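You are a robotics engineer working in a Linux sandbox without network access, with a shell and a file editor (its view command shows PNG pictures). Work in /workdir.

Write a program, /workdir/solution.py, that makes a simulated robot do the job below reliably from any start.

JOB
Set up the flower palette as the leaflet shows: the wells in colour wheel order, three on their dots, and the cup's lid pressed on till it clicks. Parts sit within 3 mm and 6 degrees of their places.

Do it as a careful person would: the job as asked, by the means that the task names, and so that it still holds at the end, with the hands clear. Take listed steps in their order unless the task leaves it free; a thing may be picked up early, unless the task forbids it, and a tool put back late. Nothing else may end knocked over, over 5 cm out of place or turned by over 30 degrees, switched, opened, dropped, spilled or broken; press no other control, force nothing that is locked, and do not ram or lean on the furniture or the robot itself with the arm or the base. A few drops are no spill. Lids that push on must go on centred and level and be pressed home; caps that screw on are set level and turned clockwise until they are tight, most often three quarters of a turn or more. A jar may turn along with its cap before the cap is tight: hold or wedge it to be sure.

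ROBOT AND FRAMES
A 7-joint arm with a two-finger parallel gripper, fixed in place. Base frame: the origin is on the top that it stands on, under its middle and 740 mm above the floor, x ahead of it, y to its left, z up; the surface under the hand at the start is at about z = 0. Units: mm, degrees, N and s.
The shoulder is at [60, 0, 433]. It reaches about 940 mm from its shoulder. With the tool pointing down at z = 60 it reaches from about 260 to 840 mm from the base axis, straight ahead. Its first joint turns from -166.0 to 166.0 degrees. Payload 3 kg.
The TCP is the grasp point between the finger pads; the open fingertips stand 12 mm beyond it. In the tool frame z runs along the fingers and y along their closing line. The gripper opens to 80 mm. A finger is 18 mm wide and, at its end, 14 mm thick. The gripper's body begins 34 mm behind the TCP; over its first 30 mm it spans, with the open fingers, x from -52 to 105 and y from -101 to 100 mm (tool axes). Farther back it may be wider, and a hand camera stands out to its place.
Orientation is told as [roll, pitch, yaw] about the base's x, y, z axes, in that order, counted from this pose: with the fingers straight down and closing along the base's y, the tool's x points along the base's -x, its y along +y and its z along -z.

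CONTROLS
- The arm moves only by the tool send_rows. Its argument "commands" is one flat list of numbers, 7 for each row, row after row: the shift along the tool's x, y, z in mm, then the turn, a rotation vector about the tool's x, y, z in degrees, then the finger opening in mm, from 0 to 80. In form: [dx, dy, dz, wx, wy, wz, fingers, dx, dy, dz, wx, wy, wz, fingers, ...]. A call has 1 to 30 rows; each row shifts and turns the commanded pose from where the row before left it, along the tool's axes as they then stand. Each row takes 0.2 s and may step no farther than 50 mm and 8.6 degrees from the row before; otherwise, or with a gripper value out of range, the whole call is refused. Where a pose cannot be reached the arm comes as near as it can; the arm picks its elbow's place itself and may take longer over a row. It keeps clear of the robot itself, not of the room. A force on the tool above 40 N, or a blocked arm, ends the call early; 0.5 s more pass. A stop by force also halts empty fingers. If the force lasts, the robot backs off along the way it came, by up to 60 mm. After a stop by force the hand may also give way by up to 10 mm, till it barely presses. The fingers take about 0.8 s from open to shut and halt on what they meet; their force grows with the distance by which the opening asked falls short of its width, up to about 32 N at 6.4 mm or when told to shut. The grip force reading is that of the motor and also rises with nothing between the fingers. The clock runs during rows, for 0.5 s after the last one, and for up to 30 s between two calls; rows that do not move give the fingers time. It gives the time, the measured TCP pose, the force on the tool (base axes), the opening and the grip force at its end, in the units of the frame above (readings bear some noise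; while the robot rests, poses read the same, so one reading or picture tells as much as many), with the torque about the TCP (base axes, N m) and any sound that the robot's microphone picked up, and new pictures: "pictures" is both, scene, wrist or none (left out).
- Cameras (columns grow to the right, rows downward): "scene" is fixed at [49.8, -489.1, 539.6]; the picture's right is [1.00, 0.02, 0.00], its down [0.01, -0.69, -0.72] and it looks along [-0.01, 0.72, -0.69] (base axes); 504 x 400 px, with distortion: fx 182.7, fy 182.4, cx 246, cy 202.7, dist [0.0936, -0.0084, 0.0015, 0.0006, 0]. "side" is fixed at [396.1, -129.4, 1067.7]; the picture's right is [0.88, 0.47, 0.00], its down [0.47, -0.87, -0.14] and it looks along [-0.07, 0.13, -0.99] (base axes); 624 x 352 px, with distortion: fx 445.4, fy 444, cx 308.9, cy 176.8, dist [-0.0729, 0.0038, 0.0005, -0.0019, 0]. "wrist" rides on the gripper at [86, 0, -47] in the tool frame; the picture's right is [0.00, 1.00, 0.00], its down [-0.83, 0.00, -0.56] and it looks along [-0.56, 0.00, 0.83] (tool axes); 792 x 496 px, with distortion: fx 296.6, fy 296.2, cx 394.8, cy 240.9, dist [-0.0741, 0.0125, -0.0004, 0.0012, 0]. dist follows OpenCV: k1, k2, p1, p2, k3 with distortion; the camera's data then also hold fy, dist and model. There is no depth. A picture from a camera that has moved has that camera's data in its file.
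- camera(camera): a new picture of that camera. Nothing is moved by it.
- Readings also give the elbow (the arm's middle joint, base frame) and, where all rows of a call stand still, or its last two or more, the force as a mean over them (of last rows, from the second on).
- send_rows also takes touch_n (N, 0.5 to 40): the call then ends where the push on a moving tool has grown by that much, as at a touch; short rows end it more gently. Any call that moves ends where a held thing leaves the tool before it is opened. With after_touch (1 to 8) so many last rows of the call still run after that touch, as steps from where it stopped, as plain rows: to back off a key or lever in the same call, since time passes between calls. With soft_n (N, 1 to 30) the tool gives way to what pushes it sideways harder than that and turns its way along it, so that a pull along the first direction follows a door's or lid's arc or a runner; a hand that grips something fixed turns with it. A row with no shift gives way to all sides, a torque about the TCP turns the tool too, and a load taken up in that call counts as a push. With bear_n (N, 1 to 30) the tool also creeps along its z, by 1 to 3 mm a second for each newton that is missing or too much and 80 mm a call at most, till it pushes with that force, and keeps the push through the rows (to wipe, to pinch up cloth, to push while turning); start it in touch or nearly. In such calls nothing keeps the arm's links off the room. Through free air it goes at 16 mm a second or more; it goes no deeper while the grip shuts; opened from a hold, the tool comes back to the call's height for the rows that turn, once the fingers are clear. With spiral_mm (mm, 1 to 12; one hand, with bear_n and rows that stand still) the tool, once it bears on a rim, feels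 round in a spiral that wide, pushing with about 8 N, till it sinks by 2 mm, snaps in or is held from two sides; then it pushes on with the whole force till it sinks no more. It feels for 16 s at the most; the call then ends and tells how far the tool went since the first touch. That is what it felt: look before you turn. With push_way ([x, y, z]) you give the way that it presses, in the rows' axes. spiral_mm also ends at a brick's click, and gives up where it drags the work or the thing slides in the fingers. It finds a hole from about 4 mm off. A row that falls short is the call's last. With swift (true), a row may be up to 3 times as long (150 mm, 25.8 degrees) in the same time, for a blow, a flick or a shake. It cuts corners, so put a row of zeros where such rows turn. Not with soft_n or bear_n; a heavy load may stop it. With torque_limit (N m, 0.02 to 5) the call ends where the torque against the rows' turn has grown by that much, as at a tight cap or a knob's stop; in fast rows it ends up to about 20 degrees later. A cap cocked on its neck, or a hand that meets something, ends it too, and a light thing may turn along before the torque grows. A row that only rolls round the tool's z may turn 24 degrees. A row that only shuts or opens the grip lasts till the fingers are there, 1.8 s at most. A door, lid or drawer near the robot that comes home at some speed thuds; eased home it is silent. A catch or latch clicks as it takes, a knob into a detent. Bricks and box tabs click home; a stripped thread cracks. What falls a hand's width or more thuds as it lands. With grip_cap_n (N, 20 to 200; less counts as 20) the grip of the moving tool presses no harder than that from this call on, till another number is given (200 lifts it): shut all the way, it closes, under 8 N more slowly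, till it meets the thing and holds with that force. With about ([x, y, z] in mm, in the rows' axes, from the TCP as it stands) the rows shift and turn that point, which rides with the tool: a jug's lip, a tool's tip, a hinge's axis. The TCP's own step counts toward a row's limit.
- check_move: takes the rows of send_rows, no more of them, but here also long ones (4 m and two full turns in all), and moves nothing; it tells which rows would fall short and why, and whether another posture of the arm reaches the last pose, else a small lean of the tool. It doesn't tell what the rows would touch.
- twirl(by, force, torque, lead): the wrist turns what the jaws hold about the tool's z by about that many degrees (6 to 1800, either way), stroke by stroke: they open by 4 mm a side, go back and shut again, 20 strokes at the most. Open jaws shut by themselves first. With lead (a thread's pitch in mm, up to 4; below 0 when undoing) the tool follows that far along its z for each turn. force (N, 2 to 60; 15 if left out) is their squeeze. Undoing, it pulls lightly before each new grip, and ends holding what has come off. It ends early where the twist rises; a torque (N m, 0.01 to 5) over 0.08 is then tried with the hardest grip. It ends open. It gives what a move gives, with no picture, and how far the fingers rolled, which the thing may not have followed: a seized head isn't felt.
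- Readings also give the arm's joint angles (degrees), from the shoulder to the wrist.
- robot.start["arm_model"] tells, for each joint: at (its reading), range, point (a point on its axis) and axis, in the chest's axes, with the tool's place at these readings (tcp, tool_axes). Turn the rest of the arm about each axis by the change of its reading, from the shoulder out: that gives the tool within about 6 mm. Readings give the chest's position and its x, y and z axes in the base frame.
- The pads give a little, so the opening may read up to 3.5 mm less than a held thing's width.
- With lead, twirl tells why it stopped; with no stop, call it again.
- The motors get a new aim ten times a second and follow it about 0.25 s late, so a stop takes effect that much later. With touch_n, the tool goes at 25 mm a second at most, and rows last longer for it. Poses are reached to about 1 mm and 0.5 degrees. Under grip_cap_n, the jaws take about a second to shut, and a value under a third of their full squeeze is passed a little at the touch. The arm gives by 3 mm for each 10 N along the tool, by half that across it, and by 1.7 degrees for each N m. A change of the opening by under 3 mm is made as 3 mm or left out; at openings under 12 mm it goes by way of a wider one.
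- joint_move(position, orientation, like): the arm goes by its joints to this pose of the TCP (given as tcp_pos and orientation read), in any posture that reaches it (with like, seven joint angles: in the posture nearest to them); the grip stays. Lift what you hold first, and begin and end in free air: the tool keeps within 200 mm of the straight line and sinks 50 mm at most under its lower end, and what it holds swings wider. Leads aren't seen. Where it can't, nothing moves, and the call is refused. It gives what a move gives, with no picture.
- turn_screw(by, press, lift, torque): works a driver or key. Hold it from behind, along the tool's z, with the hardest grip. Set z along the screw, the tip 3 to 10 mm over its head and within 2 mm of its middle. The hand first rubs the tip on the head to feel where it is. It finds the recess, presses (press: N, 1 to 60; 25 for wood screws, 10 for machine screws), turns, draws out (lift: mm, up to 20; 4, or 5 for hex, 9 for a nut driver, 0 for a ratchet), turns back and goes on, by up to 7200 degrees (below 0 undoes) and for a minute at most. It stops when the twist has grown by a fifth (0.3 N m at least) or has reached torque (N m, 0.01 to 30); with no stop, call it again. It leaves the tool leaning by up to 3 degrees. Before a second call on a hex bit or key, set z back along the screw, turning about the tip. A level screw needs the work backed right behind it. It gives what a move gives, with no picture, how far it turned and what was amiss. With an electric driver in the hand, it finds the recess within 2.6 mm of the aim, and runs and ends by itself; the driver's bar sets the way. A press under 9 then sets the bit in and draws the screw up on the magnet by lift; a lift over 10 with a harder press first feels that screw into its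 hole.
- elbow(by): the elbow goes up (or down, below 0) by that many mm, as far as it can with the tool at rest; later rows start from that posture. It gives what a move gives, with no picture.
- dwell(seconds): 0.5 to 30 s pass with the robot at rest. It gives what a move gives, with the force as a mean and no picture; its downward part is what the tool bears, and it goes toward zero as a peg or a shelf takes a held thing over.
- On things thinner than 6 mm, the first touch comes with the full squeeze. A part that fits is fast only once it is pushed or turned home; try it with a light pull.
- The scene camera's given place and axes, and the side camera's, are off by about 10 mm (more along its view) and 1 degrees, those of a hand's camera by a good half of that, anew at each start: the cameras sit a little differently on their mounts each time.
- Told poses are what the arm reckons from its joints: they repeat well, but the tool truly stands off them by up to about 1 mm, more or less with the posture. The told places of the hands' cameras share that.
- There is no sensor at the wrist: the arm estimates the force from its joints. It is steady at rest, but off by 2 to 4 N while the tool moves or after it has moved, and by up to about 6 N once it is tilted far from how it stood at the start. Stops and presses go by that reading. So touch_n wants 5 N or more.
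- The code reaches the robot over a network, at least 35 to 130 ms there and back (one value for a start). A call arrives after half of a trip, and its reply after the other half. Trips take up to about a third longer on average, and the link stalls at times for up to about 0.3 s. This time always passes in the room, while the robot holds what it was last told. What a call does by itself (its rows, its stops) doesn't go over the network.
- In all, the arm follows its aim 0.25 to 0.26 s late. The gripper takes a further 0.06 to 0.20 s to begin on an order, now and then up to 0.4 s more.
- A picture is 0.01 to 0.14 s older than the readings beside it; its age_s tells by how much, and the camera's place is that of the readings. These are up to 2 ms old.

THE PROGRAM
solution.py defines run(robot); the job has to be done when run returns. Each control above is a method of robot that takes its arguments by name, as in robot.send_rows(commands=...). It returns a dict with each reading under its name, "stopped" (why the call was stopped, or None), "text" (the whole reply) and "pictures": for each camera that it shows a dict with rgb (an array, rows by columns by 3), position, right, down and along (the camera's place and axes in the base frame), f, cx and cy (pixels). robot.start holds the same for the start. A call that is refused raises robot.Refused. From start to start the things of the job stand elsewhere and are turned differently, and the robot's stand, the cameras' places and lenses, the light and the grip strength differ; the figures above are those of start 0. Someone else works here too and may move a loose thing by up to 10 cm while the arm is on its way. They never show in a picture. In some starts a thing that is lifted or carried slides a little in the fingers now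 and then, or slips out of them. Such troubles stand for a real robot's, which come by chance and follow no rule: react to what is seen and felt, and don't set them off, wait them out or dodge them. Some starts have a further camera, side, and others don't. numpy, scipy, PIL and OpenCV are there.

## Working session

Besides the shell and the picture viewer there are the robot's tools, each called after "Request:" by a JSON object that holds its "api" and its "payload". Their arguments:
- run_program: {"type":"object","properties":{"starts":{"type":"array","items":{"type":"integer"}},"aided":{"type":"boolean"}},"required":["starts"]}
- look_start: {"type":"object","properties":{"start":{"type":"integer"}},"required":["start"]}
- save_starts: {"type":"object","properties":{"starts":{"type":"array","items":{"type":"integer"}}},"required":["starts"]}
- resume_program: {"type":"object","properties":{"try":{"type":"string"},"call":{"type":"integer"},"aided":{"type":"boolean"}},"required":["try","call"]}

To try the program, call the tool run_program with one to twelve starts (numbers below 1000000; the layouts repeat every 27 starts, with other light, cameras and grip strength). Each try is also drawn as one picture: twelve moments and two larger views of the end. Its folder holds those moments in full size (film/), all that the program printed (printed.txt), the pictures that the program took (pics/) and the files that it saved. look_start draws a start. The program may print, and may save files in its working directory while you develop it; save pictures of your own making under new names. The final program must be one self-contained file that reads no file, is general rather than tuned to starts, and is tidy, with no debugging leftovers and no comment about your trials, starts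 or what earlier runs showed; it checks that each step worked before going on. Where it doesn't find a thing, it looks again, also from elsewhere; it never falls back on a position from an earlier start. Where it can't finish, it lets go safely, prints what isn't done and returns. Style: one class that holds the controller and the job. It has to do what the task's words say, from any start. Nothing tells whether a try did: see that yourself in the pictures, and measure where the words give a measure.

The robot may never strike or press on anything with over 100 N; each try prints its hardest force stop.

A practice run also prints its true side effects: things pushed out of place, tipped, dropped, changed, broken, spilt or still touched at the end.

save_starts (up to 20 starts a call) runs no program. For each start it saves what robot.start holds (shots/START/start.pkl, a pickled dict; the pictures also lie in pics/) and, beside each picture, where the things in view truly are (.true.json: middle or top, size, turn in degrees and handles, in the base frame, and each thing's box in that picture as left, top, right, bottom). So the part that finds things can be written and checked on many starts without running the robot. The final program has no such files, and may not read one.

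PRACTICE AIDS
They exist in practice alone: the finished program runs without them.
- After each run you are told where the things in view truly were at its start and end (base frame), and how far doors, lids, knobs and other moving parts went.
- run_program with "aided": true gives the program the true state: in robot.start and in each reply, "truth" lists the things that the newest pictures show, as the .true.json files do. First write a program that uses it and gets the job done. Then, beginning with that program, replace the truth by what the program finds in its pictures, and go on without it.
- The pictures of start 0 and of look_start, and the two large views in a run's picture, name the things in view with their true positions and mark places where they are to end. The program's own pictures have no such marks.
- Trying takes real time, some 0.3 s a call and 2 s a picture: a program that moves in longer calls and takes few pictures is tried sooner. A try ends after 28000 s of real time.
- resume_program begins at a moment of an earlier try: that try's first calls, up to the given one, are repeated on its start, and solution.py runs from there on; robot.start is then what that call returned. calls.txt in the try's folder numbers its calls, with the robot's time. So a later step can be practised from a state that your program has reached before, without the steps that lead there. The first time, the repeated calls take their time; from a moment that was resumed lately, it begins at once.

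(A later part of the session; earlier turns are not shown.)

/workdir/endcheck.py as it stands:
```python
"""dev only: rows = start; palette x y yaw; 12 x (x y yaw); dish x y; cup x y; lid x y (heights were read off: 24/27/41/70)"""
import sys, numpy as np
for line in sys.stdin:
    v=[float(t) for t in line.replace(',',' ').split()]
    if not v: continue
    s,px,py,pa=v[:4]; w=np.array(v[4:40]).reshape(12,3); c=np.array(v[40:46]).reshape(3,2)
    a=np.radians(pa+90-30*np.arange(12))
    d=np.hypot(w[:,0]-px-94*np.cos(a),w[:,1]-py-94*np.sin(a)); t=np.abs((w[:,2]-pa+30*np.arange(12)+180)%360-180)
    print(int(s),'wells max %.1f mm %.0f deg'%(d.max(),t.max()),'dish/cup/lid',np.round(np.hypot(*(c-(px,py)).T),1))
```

Request:
{"api": "run_program", "payload": {"starts": [224,225,226,31337,48211,90210,123456,424242,654321,777001,888123,999983]}}

```text
start 224: the program ran to its end; ended at 602 s after 436 calls; force stops 0; side effects: none; picture: runs/042_start224/film.png
truly, at the start (base frame, mm): palette base middle [295.0, 25.0, 10.0], turned -93.0 degrees; yellow well middle [300.0, 312.0, 14.0], turned -104.0 degrees; amber well middle [191.0, -286.0, 14.0], turned -104.0 degrees; orange well middle [214.0, 254.0, 14.0], turned 175.0 degrees; red well middle [383.0, 235.0, 14.0], turned -93.0 degrees; rose well middle [302.0, 386.0, 14.0], turned -81.0 degrees; plum well middle [388.0, 383.0, 14.0], turned -94.0 degrees; violet well middle [173.0, -357.0, 14.0], turned -94.0 degrees; ultramarine well middle [216.0, 389.0, 14.0], turned -95.0 degrees; sky blue well middle [297.0, 238.0, 14.0], turned -83.0 degrees; teal well middle [210.0, -214.0, 14.0], turned -108.0 degrees; green well middle [94.0, 238.0, 10.0], turned 27.0 degrees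; lime well middle [386.0, 309.0, 14.0], turned -97.0 degrees; round mixing dish middle [331.0, -268.0, 17.0], turned 76.0 degrees; dipper cup middle [263.0, -372.0, 27.0], turned 76.0 degrees; dipper lid middle [344.0, -393.0, 17.0], turned 76.0 degrees
truly, at the end (base frame, mm): palette base middle [307.0, 24.0, 10.0], turned -94.0 degrees; yellow well middle [401.0, 18.0, 24.0], turned -93.0 degrees; amber well middle [384.0, -28.0, 24.0], turned -124.0 degrees; orange well middle [348.0, -61.0, 24.0], turned -154.0 degrees; red well middle [301.0, -69.0, 24.0], turned 177.0 degrees; rose well middle [255.0, -55.0, 24.0], turned 146.0 degrees; plum well middle [222.0, -17.0, 24.0], turned 117.0 degrees; violet well middle [213.0, 31.0, 24.0], turned 86.0 degrees; ultramarine well middle [228.0, 77.0, 24.0], turned 56.0 degrees; sky blue well middle [265.0, 108.0, 24.0], turned 27.0 degrees; teal well middle [313.0, 118.0, 24.0], turned -4.0 degrees; green well middle [359.0, 102.0, 24.0], turned -34.0 degrees; lime well middle [390.0, 66.0, 24.0], turned -64.0 degrees; round mixing dish middle [307.0, 24.0, 27.0], turned 105.0 degrees; dipper cup middle [308.0, 24.0, 41.0], turned 132.0 degrees; dipper lid middle [308.0, 24.0, 70.0], turned 9.0 degrees
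The palette is set up.

start 225: the program ran to its end; ended at 551 s after 403 calls; force stops 0; side effects: none; picture: runs/042_start225/film.png
truly, at the start (base frame, mm): palette base middle [336.0, -106.0, 10.0], turned -136.0 degrees; yellow well middle [538.0, 115.0, 14.0], turned -150.0 degrees; amber well middle [55.0, -242.0, 14.0], turned -144.0 degrees; orange well middle [480.0, 179.0, 14.0], turned -126.0 degrees; red well middle [540.0, 2.0, 14.0], turned -139.0 degrees; rose well middle [593.0, 165.0, 14.0], turned -127.0 degrees; plum well middle [650.0, 101.0, 14.0], turned -140.0 degrees; violet well middle [-5.0, -285.0, 14.0], turned -134.0 degrees; ultramarine well middle [535.0, 228.0, 14.0], turned -141.0 degrees; sky blue well middle [483.0, 66.0, 14.0], turned -129.0 degrees; teal well middle [115.0, -198.0, 14.0], turned -148.0 degrees; green well middle [418.0, 146.0, 14.0], turned 7.0 degrees; lime well middle [595.0, 51.0, 14.0], turned -143.0 degrees; round mixing dish middle [174.0, -317.0, 17.0], turned 36.0 degrees; dipper cup middle [56.0, -354.0, 27.0], turned 36.0 degrees; dipper lid middle [105.0, -421.0, 17.0], turned 36.0 degrees
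truly, at the end (base frame, mm): palette base middle [336.0, -106.0, 10.0], turned -136.0 degrees; yellow well middle [400.0, -173.0, 24.0], turned -137.0 degrees; amber well middle [358.0, -197.0, 24.0], turned -167.0 degrees; orange well middle [310.0, -195.0, 24.0], turned 164.0 degrees; red well middle [267.0, -171.0, 24.0], turned 133.0 degrees; rose well middle [245.0, -128.0, 24.0], turned 104.0 degrees; plum well middle [246.0, -80.0, 24.0], turned 74.0 degrees; violet well middle [271.0, -37.0, 24.0], turned 44.0 degrees; ultramarine well middle [314.0, -14.0, 24.0], turned 14.0 degrees; sky blue well middle [362.0, -15.0, 24.0], turned -16.0 degrees; teal well middle [404.0, -41.0, 24.0], turned -46.0 degrees; green well middle [426.0, -83.0, 24.0], turned -76.0 degrees; lime well middle [427.0, -132.0, 24.0], turned -107.0 degrees; round mixing dish middle [336.0, -106.0, 27.0], turned 80.0 degrees; dipper cup middle [337.0, -106.0, 41.0], turned 109.0 degrees; dipper lid middle [337.0, -106.0, 70.0], turned 140.0 degrees
A step didn't work: the sky blue well slipped out of the fingers.
A step didn't work: the teal well slipped out of the fingers.
The palette is set up.

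start 226: the program ran to its end; ended at 560 s after 422 calls; force stops 0; side effects: none; picture: runs/042_start226/film.png
truly, at the start (base frame, mm): palette base middle [291.0, 159.0, 10.0], turned -91.0 degrees; yellow well middle [296.0, 457.0, 14.0], turned -105.0 degrees; amber well middle [191.0, -123.0, 14.0], turned -91.0 degrees; orange well middle [95.0, 434.0, 10.0], turned 146.0 degrees; red well middle [378.0, 378.0, 14.0], turned -94.0 degrees; rose well middle [301.0, 530.0, 14.0], turned -82.0 degrees; plum well middle [386.0, 525.0, 14.0], turned -95.0 degrees; violet well middle [190.0, -197.0, 14.0], turned -81.0 degrees; ultramarine well middle [215.0, 535.0, 14.0], turned -96.0 degrees; sky blue well middle [292.0, 383.0, 14.0], turned -84.0 degrees; teal well middle [193.0, -49.0, 14.0], turned -95.0 degrees; green well middle [211.0, 442.0, 14.0], turned -168.0 degrees; lime well middle [382.0, 452.0, 14.0], turned -98.0 degrees; round mixing dish middle [324.0, -74.0, 17.0], turned 89.0 degrees; dipper cup middle [281.0, -191.0, 27.0], turned 89.0 degrees; dipper lid middle [364.0, -193.0, 17.0], turned 89.0 degrees
truly, at the end (base frame, mm): palette base middle [305.0, 159.0, 10.0], turned -91.0 degrees; yellow well middle [399.0, 158.0, 24.0], turned -91.0 degrees; amber well middle [385.0, 111.0, 24.0], turned -121.0 degrees; orange well middle [351.0, 77.0, 24.0], turned -150.0 degrees; red well middle [304.0, 65.0, 24.0], turned 179.0 degrees; rose well middle [257.0, 79.0, 24.0], turned 149.0 degrees; plum well middle [222.0, 113.0, 24.0], turned 119.0 degrees; violet well middle [211.0, 160.0, 24.0], turned 89.0 degrees; ultramarine well middle [225.0, 208.0, 24.0], turned 59.0 degrees; sky blue well middle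 [259.0, 241.0, 24.0], turned 30.0 degrees; teal well middle [307.0, 253.0, 24.0], turned 1.0 degrees; green well middle [353.0, 240.0, 24.0], turned -31.0 degrees; lime well middle [387.0, 205.0, 24.0], turned -62.0 degrees; round mixing dish middle [305.0, 160.0, 27.0], turned 118.0 degrees; dipper cup middle [306.0, 160.0, 41.0], turned 148.0 degrees; dipper lid middle [306.0, 160.0, 70.0], turned -179.0 degrees
A step didn't work: the amber well stands differently than it seemed.
The palette is set up.

start 31337: the program ran to its end; ended at 558 s after 406 calls; force stops 0; side effects: none; picture: runs/042_start31337/film.png
truly, at the start (base frame, mm): palette base middle [280.0, -126.0, 10.0], turned -134.0 degrees; yellow well middle [499.0, 74.0, 14.0], turned -147.0 degrees; amber well middle [-12.0, -298.0, 14.0], turned -123.0 degrees; orange well middle [405.0, 237.0, 10.0], turned 123.0 degrees; red well middle [507.0, -39.0, 14.0], turned -136.0 degrees; rose well middle [551.0, 126.0, 14.0], turned -124.0 degrees; plum well middle [612.0, 66.0, 14.0], turned -137.0 degrees; violet well middle [-51.0, -360.0, 14.0], turned -113.0 degrees; ultramarine well middle [490.0, 187.0, 14.0], turned -138.0 degrees; sky blue well middle [446.0, 22.0, 14.0], turned -126.0 degrees; teal well middle [28.0, -235.0, 14.0], turned -127.0 degrees; green well middle [310.0, 159.0, 10.0], turned 131.0 degrees; lime well middle [559.0, 13.0, 14.0], turned -140.0 degrees; round mixing dish middle [127.0, -325.0, 17.0], turned 57.0 degrees; dipper cup middle [29.0, -402.0, 27.0], turned 57.0 degrees; dipper lid middle [99.0, -447.0, 17.0], turned 57.0 degrees
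truly, at the end (base frame, mm): palette base middle [297.0, -141.0, 10.0], turned -134.0 degrees; yellow well middle [364.0, -206.0, 24.0], turned -134.0 degrees; amber well middle [322.0, -231.0, 24.0], turned -164.0 degrees; orange well middle [274.0, -233.0, 24.0], turned 166.0 degrees; red well middle [232.0, -209.0, 24.0], turned 136.0 degrees; rose well middle [207.0, -167.0, 24.0], turned 106.0 degrees; plum well middle [205.0, -119.0, 24.0], turned 75.0 degrees; violet well middle [229.0, -76.0, 24.0], turned 45.0 degrees; ultramarine well middle [271.0, -51.0, 24.0], turned 17.0 degrees; sky blue well middle [320.0, -49.0, 24.0], turned -15.0 degrees; teal well middle [362.0, -74.0, 24.0], turned -44.0 degrees; green well middle [387.0, -116.0, 24.0], turned -74.0 degrees; lime well middle [388.0, -164.0, 24.0], turned -105.0 degrees; round mixing dish middle [297.0, -141.0, 27.0], turned 107.0 degrees; dipper cup middle [297.0, -142.0, 41.0], turned 103.0 degrees; dipper lid middle [297.0, -142.0, 70.0], turned -167.0 degrees
The palette is set up.

start 48211: the program ran to its end; ended at 733 s after 498 calls; force stops 0; side effects: none; picture: runs/042_start48211/film.png
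truly, at the start (base frame, mm): palette base middle [365.0, -67.0, 10.0], turned -137.0 degrees; yellow well middle [569.0, 145.0, 14.0], turned -147.0 degrees; amber well middle [66.0, -205.0, 14.0], turned -130.0 degrees; orange well middle [508.0, 206.0, 14.0], turned -123.0 degrees; red well middle [578.0, 32.0, 14.0], turned -136.0 degrees; rose well middle [622.0, 197.0, 14.0], turned -124.0 degrees; plum well middle [682.0, 136.0, 14.0], turned -137.0 degrees; violet well middle [19.0, -261.0, 14.0], turned -120.0 degrees; ultramarine well middle [561.0, 258.0, 14.0], turned -138.0 degrees; sky blue well middle [517.0, 93.0, 14.0], turned -126.0 degrees; teal well middle [114.0, -148.0, 14.0], turned -134.0 degrees; green well middle [389.0, 236.0, 10.0], turned -128.0 degrees; lime well middle [630.0, 84.0, 14.0], turned -140.0 degrees; round mixing dish middle [200.0, -249.0, 17.0], turned 50.0 degrees; dipper cup middle [94.0, -314.0, 27.0], turned 50.0 degrees; dipper lid middle [157.0, -367.0, 17.0], turned 50.0 degrees
truly, at the end (base frame, mm): palette base middle [365.0, -67.0, 10.0], turned -137.0 degrees; yellow well middle [429.0, -135.0, 24.0], turned -137.0 degrees; amber well middle [385.0, -158.0, 24.0], turned -167.0 degrees; orange well middle [337.0, -156.0, 24.0], turned 163.0 degrees; red well middle [296.0, -132.0, 24.0], turned 133.0 degrees; rose well middle [273.0, -88.0, 24.0], turned 103.0 degrees; plum well middle [275.0, -40.0, 24.0], turned 74.0 degrees; violet well middle [300.0, 2.0, 24.0], turned 43.0 degrees; ultramarine well middle [344.0, 25.0, 24.0], turned 13.0 degrees; sky blue well middle [392.0, 22.0, 24.0], turned -17.0 degrees; teal well middle [434.0, -3.0, 24.0], turned -47.0 degrees; green well middle [456.0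, -46.0, 24.0], turned -78.0 degrees; lime well middle [454.0, -94.0, 24.0], turned -107.0 degrees; round mixing dish middle [365.0, -67.0, 27.0], turned 93.0 degrees; dipper cup middle [366.0, -67.0, 41.0], turned 94.0 degrees; dipper lid middle [366.0, -67.0, 70.0], turned 123.0 degrees
A step didn't work: the orange well slipped out of the fingers.
A step didn't work: the fingers missed the orange well.
A step didn't work: the orange well was not where it had been.
A step didn't work: the fingers missed the cup.
A step didn't work: the cup was not where it had been.
The palette is set up.

start 90210: the program ran to its end; ended at 550 s after 396 calls; force stops 0; side effects: none; picture: runs/042_start90210/film.png
truly, at the start (base frame, mm): palette base middle [354.0, -43.0, 10.0], turned -135.0 degrees; yellow well middle [569.0, 145.0, 14.0], turned -147.0 degrees; amber well middle [95.0, -208.0, 14.0], turned -138.0 degrees; orange well middle [443.0, 290.0, 10.0], turned 172.0 degrees; red well middle [578.0, 32.0, 14.0], turned -136.0 degrees; rose well middle [622.0, 197.0, 14.0], turned -124.0 degrees; plum well middle [682.0, 136.0, 14.0], turned -137.0 degrees; violet well middle [40.0, -258.0, 14.0], turned -128.0 degrees; ultramarine well middle [561.0, 258.0, 14.0], turned -138.0 degrees; sky blue well middle [517.0, 93.0, 14.0], turned -126.0 degrees; teal well middle [150.0, -158.0, 14.0], turned -142.0 degrees; green well middle [444.0, 164.0, 14.0], turned 43.0 degrees; lime well middle [630.0, 84.0, 14.0], turned -140.0 degrees; round mixing dish middle [222.0, -270.0, 17.0], turned 42.0 degrees; dipper cup middle [108.0, -320.0, 27.0], turned 42.0 degrees; dipper lid middle [164.0, -381.0, 17.0], turned 42.0 degrees
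truly, at the end (base frame, mm): palette base middle [354.0, -42.0, 10.0], turned -135.0 degrees; yellow well middle [419.0, -109.0, 24.0], turned -136.0 degrees; amber well middle [378.0, -134.0, 24.0], turned -165.0 degrees; orange well middle [330.0, -133.0, 24.0], turned 166.0 degrees; red well middle [288.0, -109.0, 24.0], turned 135.0 degrees; rose well middle [262.0, -67.0, 24.0], turned 105.0 degrees; plum well middle [263.0, -18.0, 24.0], turned 75.0 degrees; violet well middle [287.0, 24.0, 24.0], turned 45.0 degrees; ultramarine well middle [329.0, 48.0, 24.0], turned 15.0 degrees; sky blue well middle [377.0, 48.0, 24.0], turned -15.0 degrees; teal well middle [420.0, 24.0, 24.0], turned -45.0 degrees; green well middle [444.0, -18.0, 24.0], turned -75.0 degrees; lime well middle [444.0, -66.0, 24.0], turned -105.0 degrees; round mixing dish middle [354.0, -43.0, 27.0], turned 87.0 degrees; dipper cup middle [356.0, -43.0, 41.0], turned 120.0 degrees; dipper lid middle [356.0, -43.0, 70.0], turned 145.0 degrees
A step didn't work: the teal well slipped out of the fingers.
The palette is set up.

start 123456: the program ran to its end; ended at 557 s after 401 calls; force stops 0; side effects: none; picture: runs/042_start123456/film.png
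truly, at the start (base frame, mm): palette base middle [361.0, -60.0, 10.0], turned -133.0 degrees; yellow well middle [569.0, 145.0, 14.0], turned -147.0 degrees; amber well middle [52.0, -223.0, 14.0], turned -128.0 degrees; orange well middle [483.0, 218.0, 14.0], turned 116.0 degrees; red well middle [578.0, 32.0, 14.0], turned -136.0 degrees; rose well middle [622.0, 197.0, 14.0], turned -124.0 degrees; plum well middle [682.0, 136.0, 14.0], turned -137.0 degrees; violet well middle [7.0, -281.0, 14.0], turned -118.0 degrees; ultramarine well middle [561.0, 258.0, 14.0], turned -138.0 degrees; sky blue well middle [517.0, 93.0, 14.0], turned -126.0 degrees; teal well middle [98.0, -164.0, 14.0], turned -132.0 degrees; green well middle [378.0, 216.0, 10.0], turned -13.0 degrees; lime well middle [630.0, 84.0, 14.0], turned -140.0 degrees; round mixing dish middle [188.0, -262.0, 17.0], turned 52.0 degrees; dipper cup middle [83.0, -331.0, 27.0], turned 52.0 degrees; dipper lid middle [149.0, -382.0, 17.0], turned 52.0 degrees
truly, at the end (base frame, mm): palette base middle [361.0, -60.0, 10.0], turned -133.0 degrees; yellow well middle [430.0, -124.0, 24.0], turned -133.0 degrees; amber well middle [388.0, -150.0, 24.0], turned -164.0 degrees; orange well middle [339.0, -152.0, 24.0], turned 167.0 degrees; red well middle [297.0, -129.0, 24.0], turned 137.0 degrees; rose well middle [271.0, -88.0, 24.0], turned 107.0 degrees; plum well middle [269.0, -39.0, 24.0], turned 77.0 degrees; violet well middle [292.0, 5.0, 24.0], turned 47.0 degrees; ultramarine well middle [333.0, 30.0, 24.0], turned 17.0 degrees; sky blue well middle [382.0, 31.0, 24.0], turned -14.0 degrees; teal well middle [425.0, 9.0, 24.0], turned -43.0 degrees; green well middle [450.0,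 -32.0, 24.0], turned -73.0 degrees; lime well middle [452.0, -80.0, 24.0], turned -103.0 degrees; round mixing dish middle [361.0, -60.0, 27.0], turned 99.0 degrees; dipper cup middle [361.0, -61.0, 41.0], turned 128.0 degrees; dipper lid middle [361.0, -61.0, 70.0], turned 99.0 degrees
A step didn't work: the red well was not where it had been.
The palette is set up.

start 424242: the program ran to its end; ended at 584 s after 433 calls; force stops 0; side effects: none; picture: runs/042_start424242/film.png
truly, at the start (base frame, mm): palette base middle [290.0, 122.0, 10.0], turned -86.0 degrees; yellow well middle [300.0, 405.0, 14.0], turned -102.0 degrees; amber well middle [176.0, -208.0, 14.0], turned -81.0 degrees; orange well middle [214.0, 405.0, 14.0], turned -78.0 degrees; red well middle [386.0, 331.0, 14.0], turned -91.0 degrees; rose well middle [300.0, 479.0, 14.0], turned -79.0 degrees; plum well middle [386.0, 479.0, 14.0], turned -92.0 degrees; violet well middle [187.0, -281.0, 14.0], turned -71.0 degrees; ultramarine well middle [214.0, 479.0, 14.0], turned -93.0 degrees; sky blue well middle [300.0, 331.0, 14.0], turned -81.0 degrees; teal well middle [165.0, -135.0, 14.0], turned -85.0 degrees; green well middle [214.0, 331.0, 14.0], turned -82.0 degrees; lime well middle [386.0, 405.0, 14.0], turned -95.0 degrees; round mixing dish middle [298.0, -137.0, 17.0], turned 99.0 degrees; dipper cup middle [276.0, -260.0, 27.0], turned 99.0 degrees; dipper lid middle [358.0, -248.0, 17.0], turned 99.0 degrees
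truly, at the end (base frame, mm): palette base middle [308.0, 122.0, 10.0], turned -87.0 degrees; yellow well middle [402.0, 127.0, 24.0], turned -87.0 degrees; amber well middle [392.0, 79.0, 24.0], turned -117.0 degrees; orange well middle [359.0, 43.0, 24.0], turned -147.0 degrees; red well middle [314.0, 28.0, 24.0], turned -176.0 degrees; rose well middle [267.0, 38.0, 24.0], turned 154.0 degrees; plum well middle [230.0, 70.0, 24.0], turned 122.0 degrees; violet well middle [215.0, 116.0, 24.0], turned 93.0 degrees; ultramarine well middle [224.0, 164.0, 24.0], turned 63.0 degrees; sky blue well middle [257.0, 200.0, 24.0], turned 34.0 degrees; teal well middle [303.0, 215.0, 24.0], turned 4.0 degrees; green well middle [350.0, 205.0, 24.0], turned -26.0 degrees; lime well middle [387.0, 173.0, 24.0], turned -56.0 degrees; round mixing dish middle [309.0, 122.0, 27.0], turned 161.0 degrees; dipper cup middle [309.0, 122.0, 41.0], turned -168.0 degrees; dipper lid middle [309.0, 122.0, 70.0], turned -138.0 degrees
A step didn't work: the dish was not where it had been.
The palette is set up.

start 654321: the program ran to its end; ended at 497 s after 371 calls; force stops 0; side effects: none; picture: runs/042_start654321/film.png
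truly, at the start (base frame, mm): palette base middle [354.0, -43.0, 10.0], turned -135.0 degrees; yellow well middle [569.0, 145.0, 14.0], turned -147.0 degrees; amber well middle [95.0, -208.0, 14.0], turned -138.0 degrees; orange well middle [443.0, 290.0, 10.0], turned 172.0 degrees; red well middle [578.0, 32.0, 14.0], turned -136.0 degrees; rose well middle [622.0, 197.0, 14.0], turned -124.0 degrees; plum well middle [682.0, 136.0, 14.0], turned -137.0 degrees; violet well middle [40.0, -258.0, 14.0], turned -128.0 degrees; ultramarine well middle [561.0, 258.0, 14.0], turned -138.0 degrees; sky blue well middle [517.0, 93.0, 14.0], turned -126.0 degrees; teal well middle [150.0, -158.0, 14.0], turned -142.0 degrees; green well middle [444.0, 164.0, 14.0], turned 43.0 degrees; lime well middle [630.0, 84.0, 14.0], turned -140.0 degrees; round mixing dish middle [222.0, -270.0, 17.0], turned 42.0 degrees; dipper cup middle [108.0, -320.0, 27.0], turned 42.0 degrees; dipper lid middle [164.0, -381.0, 17.0], turned 42.0 degrees
truly, at the end (base frame, mm): palette base middle [354.0, -43.0, 10.0], turned -135.0 degrees; yellow well middle [420.0, -108.0, 24.0], turned -135.0 degrees; amber well middle [378.0, -133.0, 24.0], turned -165.0 degrees; orange well middle [329.0, -134.0, 24.0], turned 165.0 degrees; red well middle [287.0, -109.0, 24.0], turned 136.0 degrees; rose well middle [263.0, -67.0, 24.0], turned 105.0 degrees; plum well middle [263.0, -19.0, 24.0], turned 75.0 degrees; violet well middle [286.0, 25.0, 24.0], turned 45.0 degrees; ultramarine well middle [329.0, 49.0, 24.0], turned 15.0 degrees; sky blue well middle [377.0, 48.0, 24.0], turned -15.0 degrees; teal well middle [420.0, 24.0, 24.0], turned -45.0 degrees; green well middle [444.0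, -18.0, 24.0], turned -75.0 degrees; lime well middle [445.0, -67.0, 24.0], turned -105.0 degrees; round mixing dish middle [353.0, -43.0, 27.0], turned 87.0 degrees; dipper cup middle [353.0, -43.0, 41.0], turned 117.0 degrees; dipper lid middle [353.0, -43.0, 70.0], turned 147.0 degrees
The palette is set up.

start 777001: the program ran to its end; ended at 555 s after 388 calls; force stops 0; side effects: none; picture: runs/042_start777001/film.png
truly, at the start (base frame, mm): palette base middle [322.0, -78.0, 10.0], turned -136.0 degrees; yellow well middle [534.0, 109.0, 14.0], turned -147.0 degrees; amber well middle [24.0, -248.0, 14.0], turned -132.0 degrees; orange well middle [427.0, 130.0, 14.0], turned 6.0 degrees; red well middle [542.0, -4.0, 14.0], turned -136.0 degrees; rose well middle [586.0, 162.0, 14.0], turned -124.0 degrees; plum well middle [647.0, 101.0, 14.0], turned -137.0 degrees; violet well middle [-25.0, -303.0, 14.0], turned -122.0 degrees; ultramarine well middle [525.0, 223.0, 14.0], turned -138.0 degrees; sky blue well middle [482.0, 57.0, 14.0], turned -126.0 degrees; teal well middle [74.0, -193.0, 14.0], turned -136.0 degrees; green well middle [333.0, 189.0, 10.0], turned 109.0 degrees; lime well middle [595.0, 49.0, 14.0], turned -140.0 degrees; round mixing dish middle [156.0, -297.0, 17.0], turned 48.0 degrees; dipper cup middle [48.0, -358.0, 27.0], turned 48.0 degrees; dipper lid middle [109.0, -414.0, 17.0], turned 48.0 degrees
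truly, at the end (base frame, mm): palette base middle [322.0, -78.0, 10.0], turned -136.0 degrees; yellow well middle [387.0, -145.0, 24.0], turned -136.0 degrees; amber well middle [344.0, -170.0, 24.0], turned -166.0 degrees; orange well middle [295.0, -169.0, 24.0], turned 164.0 degrees; red well middle [254.0, -143.0, 24.0], turned 134.0 degrees; rose well middle [231.0, -100.0, 24.0], turned 104.0 degrees; plum well middle [232.0, -52.0, 24.0], turned 75.0 degrees; violet well middle [257.0, -11.0, 24.0], turned 43.0 degrees; ultramarine well middle [299.0, 14.0, 24.0], turned 14.0 degrees; sky blue well middle [348.0, 12.0, 24.0], turned -16.0 degrees; teal well middle [389.0, -13.0, 24.0], turned -46.0 degrees; green well middle [414.0, -56.0, 24.0], turned -76.0 degrees; lime well middle [412.0, -104.0, 24.0], turned -106.0 degrees; round mixing dish middle [322.0, -79.0, 27.0], turned 92.0 degrees; dipper cup middle [322.0, -79.0, 41.0], turned 122.0 degrees; dipper lid middle [322.0, -79.0, 70.0], turned -29.0 degrees
The palette is set up.

start 888123: the program ran to its end; ended at 536 s after 405 calls; force stops 0; side effects: none; picture: runs/042_start888123/film.png
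truly, at the start (base frame, mm): palette base middle [361.0, -60.0, 10.0], turned -133.0 degrees; yellow well middle [569.0, 145.0, 14.0], turned -147.0 degrees; amber well middle [52.0, -223.0, 14.0], turned -128.0 degrees; orange well middle [483.0, 218.0, 14.0], turned 116.0 degrees; red well middle [578.0, 32.0, 14.0], turned -136.0 degrees; rose well middle [622.0, 197.0, 14.0], turned -124.0 degrees; plum well middle [682.0, 136.0, 14.0], turned -137.0 degrees; violet well middle [7.0, -281.0, 14.0], turned -118.0 degrees; ultramarine well middle [561.0, 258.0, 14.0], turned -138.0 degrees; sky blue well middle [517.0, 93.0, 14.0], turned -126.0 degrees; teal well middle [98.0, -164.0, 14.0], turned -132.0 degrees; green well middle [378.0, 216.0, 10.0], turned -13.0 degrees; lime well middle [630.0, 84.0, 14.0], turned -140.0 degrees; round mixing dish middle [188.0, -262.0, 17.0], turned 52.0 degrees; dipper cup middle [83.0, -331.0, 27.0], turned 52.0 degrees; dipper lid middle [149.0, -382.0, 17.0], turned 52.0 degrees
truly, at the end (base frame, mm): palette base middle [360.0, -60.0, 10.0], turned -133.0 degrees; yellow well middle [430.0, -124.0, 24.0], turned -133.0 degrees; amber well middle [388.0, -149.0, 24.0], turned -163.0 degrees; orange well middle [339.0, -152.0, 24.0], turned 167.0 degrees; red well middle [296.0, -128.0, 24.0], turned 137.0 degrees; rose well middle [271.0, -88.0, 24.0], turned 107.0 degrees; plum well middle [269.0, -39.0, 24.0], turned 77.0 degrees; violet well middle [292.0, 4.0, 24.0], turned 47.0 degrees; ultramarine well middle [333.0, 31.0, 24.0], turned 17.0 degrees; sky blue well middle [381.0, 32.0, 24.0], turned -13.0 degrees; teal well middle [425.0, 9.0, 24.0], turned -43.0 degrees; green well middle [450.0,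 -32.0, 24.0], turned -73.0 degrees; lime well middle [452.0, -80.0, 24.0], turned -103.0 degrees; round mixing dish middle [361.0, -60.0, 27.0], turned 99.0 degrees; dipper cup middle [362.0, -59.0, 41.0], turned 128.0 degrees; dipper lid middle [362.0, -59.0, 70.0], turned 99.0 degrees
A step didn't work: the red well was not where it had been.
The palette is set up.

start 999983: the program ran to its end; ended at 647 s after 434 calls; force stops 0; side effects: none; picture: runs/042_start999983/film.png
truly, at the start (base frame, mm): palette base middle [297.0, -126.0, 10.0], turned -130.0 degrees; yellow well middle [499.0, 74.0, 14.0], turned -147.0 degrees; amber well middle [0.0, -256.0, 14.0], turned -146.0 degrees; orange well middle [303.0, 162.0, 10.0], turned 126.0 degrees; red well middle [507.0, -39.0, 14.0], turned -136.0 degrees; rose well middle [551.0, 127.0, 14.0], turned -124.0 degrees; plum well middle [612.0, 66.0, 14.0], turned -137.0 degrees; violet well middle [-61.0, -298.0, 14.0], turned -136.0 degrees; ultramarine well middle [490.0, 187.0, 14.0], turned -138.0 degrees; sky blue well middle [446.0, 22.0, 14.0], turned -126.0 degrees; teal well middle [62.0, -214.0, 14.0], turned -150.0 degrees; green well middle [446.0, 129.0, 14.0], turned 81.0 degrees; lime well middle [559.0, 13.0, 14.0], turned -140.0 degrees; round mixing dish middle [117.0, -335.0, 17.0], turned 34.0 degrees; dipper cup middle [-3.0, -369.0, 27.0], turned 34.0 degrees; dipper lid middle [44.0, -437.0, 17.0], turned 34.0 degrees
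truly, at the end (base frame, mm): palette base middle [297.0, -126.0, 10.0], turned -130.0 degrees; yellow well middle [369.0, -185.0, 24.0], turned -129.0 degrees; amber well middle [329.0, -214.0, 24.0], turned -160.0 degrees; orange well middle [281.0, -219.0, 24.0], turned 170.0 degrees; red well middle [237.0, -199.0, 24.0], turned 140.0 degrees; rose well middle [209.0, -158.0, 24.0], turned 111.0 degrees; plum well middle [204.0, -110.0, 24.0], turned 80.0 degrees; violet well middle [225.0, -65.0, 24.0], turned 50.0 degrees; ultramarine well middle [264.0, -38.0, 24.0], turned 20.0 degrees; sky blue well middle [312.0, -34.0, 24.0], turned -10.0 degrees; teal well middle [357.0, -54.0, 24.0], turned -40.0 degrees; green well middle [384.0, -94.0, 24.0], turned -70.0 degrees; lime well middle [389.0, -142.0, 24.0], turned -100.0 degrees; round mixing dish middle [297.0, -126.0, 27.0], turned 84.0 degrees; dipper cup middle [297.0, -127.0, 41.0], turned 85.0 degrees; dipper lid middle [297.0, -127.0, 70.0], turned -35.0 degrees
A step didn't work: the sky blue well stands differently than it seemed.
The palette is set up.
```

```bash
cd /workdir && python3 endcheck.py <<'E'
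224 307 24 -94 401 18 -93 384 -28 -124 348 -61 -154 301 -69 177 255 -55 146 222 -17 117 213 31 86 228 77 56 265 108 27 313 118 -4 359 102 -34 390 66 -64 307 24 308 24 308 24
225 336 -106 -136 400 -173 -137 358 -197 -167 310 -195 164 267 -171 133 245 -128 104 246 -80 74 271 -37 44 314 -14 14 362 -15 -16 404 -41 -46 426 -83 -76 427 -132 -107 336 -106 337 -106 337 -106
226 305 159 -91 399 158 -91 385 111 -121 351 77 -150 304 65 179 257 79 149 222 113 119 211 160 89 225 208 59 259 241 30 307 253 1 353 240 -31 387 205 -62 305 160 306 160 306 160
31337 297 -141 -134 364 -206 -134 322 -231 -164 274 -233 166 232 -209 136 207 -167 106 205 -119 75 229 -76 45 271 -51 17 320 -49 -15 362 -74 -44 387 -116 -74 388 -164 -105 297 -141 297 -142 297 -142
48211 365 -67 -137 429 -135 -137 385 -158 -167 337 -156 163 296 -132 133 273 -88 103 275 -40 74 300 2 43 344 25 13 392 22 -17 434 -3 -47 456 -46 -78 454 -94 -107 365 -67 366 -67 366 -67
90210 354 -42 -135 419 -109 -136 378 -134 -165 330 -133 166 288 -109 135 262 -67 105 263 -18 75 287 24 45 329 48 15 377 48 -15 420 24 -45 444 -18 -75 444 -66 -105 354 -43 356 -43 356 -43
123456 361 -60 -133 430 -124 -133 388 -150 -164 339 -152 167 297 -129 137 271 -88 107 269 -39 77 292 5 47 333 30 17 382 31 -14 425 9 -43 450 -32 -73 452 -80 -103 361 -60 361 -61 361 -61
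424242 308 122 -87 402 127 -87 392 79 -117 359 43 -147 314 28 -176 267 38 154 230 70 122 215 116 93 224 164 63 257 200 34 303 215 4 350 205 -26 387 173 -56 309 122 309 122 309 122
654321 354 -43 -135 420 -108 -135 378 -133 -165 329 -134 165 287 -109 136 263 -67 105 263 -19 75 286 25 45 329 49 15 377 48 -15 420 24 -45 444 -18 -75 445 -67 -105 353 -43 353 -43 353 -43
777001 322 -78 -136 387 -145 -136 344 -170 -166 295 -169 164 254 -143 134 231 -100 104 232 -52 75 257 -11 43 299 14 14 348 12 -16 389 -13 -46 414 -56 -76 412 -104 -106 322 -79 322 -79 322 -79
888123 360 -60 -133 430 -124 -133 388 -149 -163 339 -152 167 296 -128 137 271 -88 107 269 -39 77 292 4 47 333 31 17 381 32 -13 425 9 -43 450 -32 -73 452 -80 -103 361 -60 362 -59 362 -59
999983 297 -126 -130 369 -185 -129 329 -214 -160 281 -219 170 237 -199 140 209 -158 111 204 -110 80 225 -65 50 264 -38 20 312 -34 -10 357 -54 -40 384 -94 -70 389 -142 -100 297 -126 297 -127 297 -127
E
cmp solution.py bak/solution_041.py && cmp solution.py runs/042_start999983/solution.py && cmp solution.py runs/040_start200/solution.py && echo "same file as tried"
echo "file access / debugging words:"; grep -nE "open\(|truth|pickle|imwrite|np\.save|np\.load|TODO|debug|trial|aided" solution.py; echo "classes:"; grep -nE "^class " solution.py
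for k in "slipped out" "has slid" "missed" "not where it had been" "stands differently" "can't get there" "met something" "The palette is set up"; do echo "$k: $(cat runs/04[012]_start*/printed.txt | grep -c "$k") times in $(grep -l "$k" runs/04[012]_start*/printed.txt | wc -l) tries"; done
```

```text
224 wells max 1.7 mm 1 deg dish/cup/lid [0. 1. 1.]
225 wells max 1.4 mm 1 deg dish/cup/lid [0. 1. 1.]
226 wells max 0.9 mm 2 deg dish/cup/lid [1.  1.4 1.4]
31337 wells max 1.1 mm 1 deg dish/cup/lid [0. 1. 1.]
48211 wells max 1.3 mm 1 deg dish/cup/lid [0. 1. 1.]
90210 wells max 1.6 mm 1 deg dish/cup/lid [1.  2.2 2.2]
123456 wells max 1.3 mm 1 deg dish/cup/lid [0. 1. 1.]
424242 wells max 1.7 mm 1 deg dish/cup/lid [1. 1. 1.]
654321 wells max 2.2 mm 1 deg dish/cup/lid [1. 1. 1.]
777001 wells max 1.3 mm 1 deg dish/cup/lid [1. 1. 1.]
888123 wells max 1.3 mm 0 deg dish/cup/lid [1.  2.2 2.2]
999983 wells max 1.4 mm 1 deg dish/cup/lid [0. 1. 1.]
same file as tried
file access / debugging words:
classes:
161:class PaletteJob:
slipped out: 9 times in 8 tries
has slid: 1 times in 1 tries
missed: 4 times in 3 tries
not where it had been: 9 times in 8 tries
stands differently: 8 times in 8 tries
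can't get there: 1 times in 1 tries
met something: 0 times in 0 tries
The palette is set up: 36 times in 36 tries
```

View /workdir/runs/042_start48211/film.png

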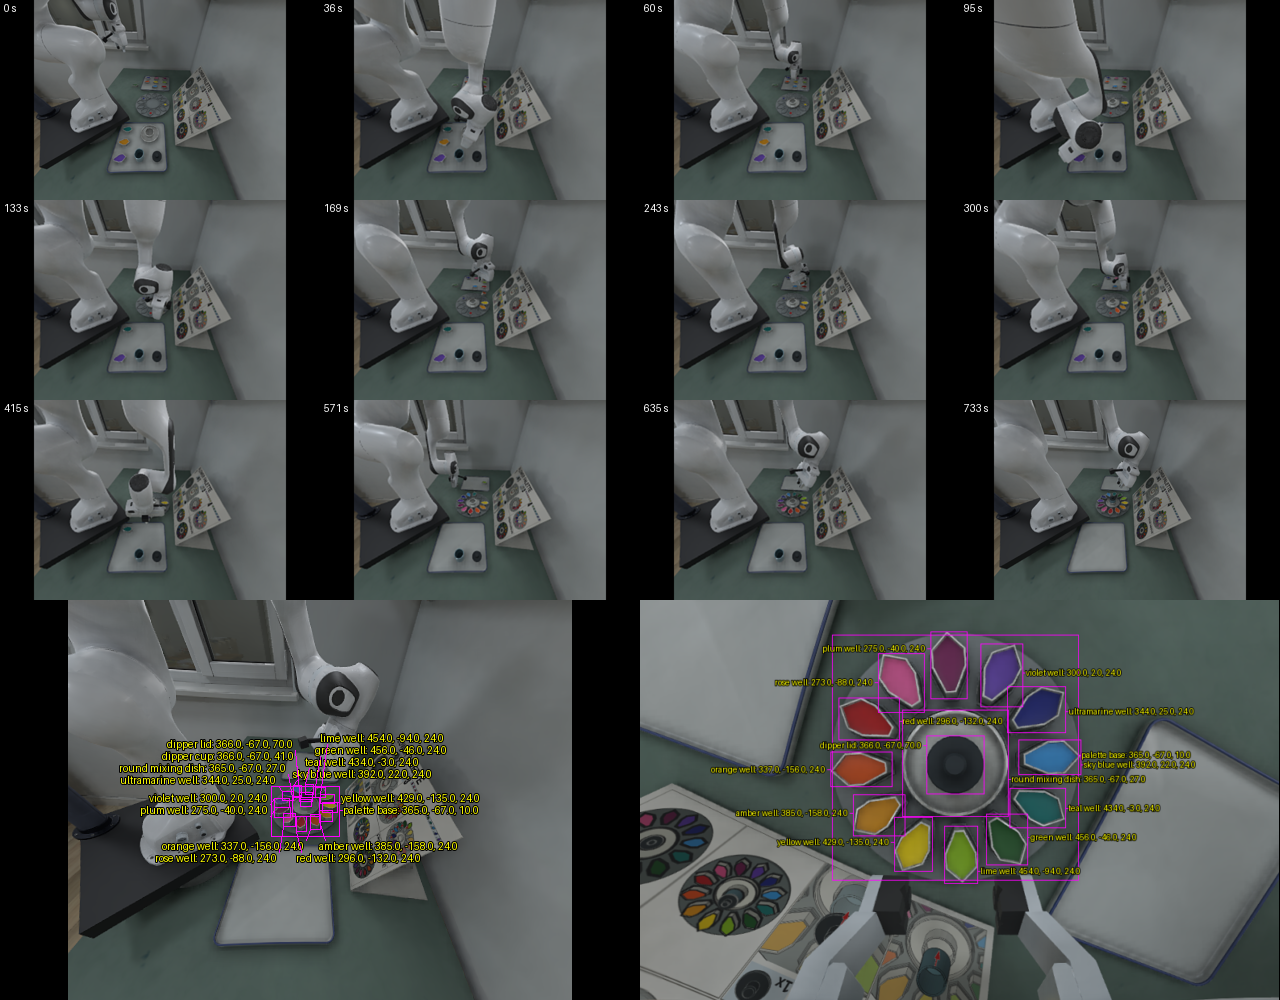

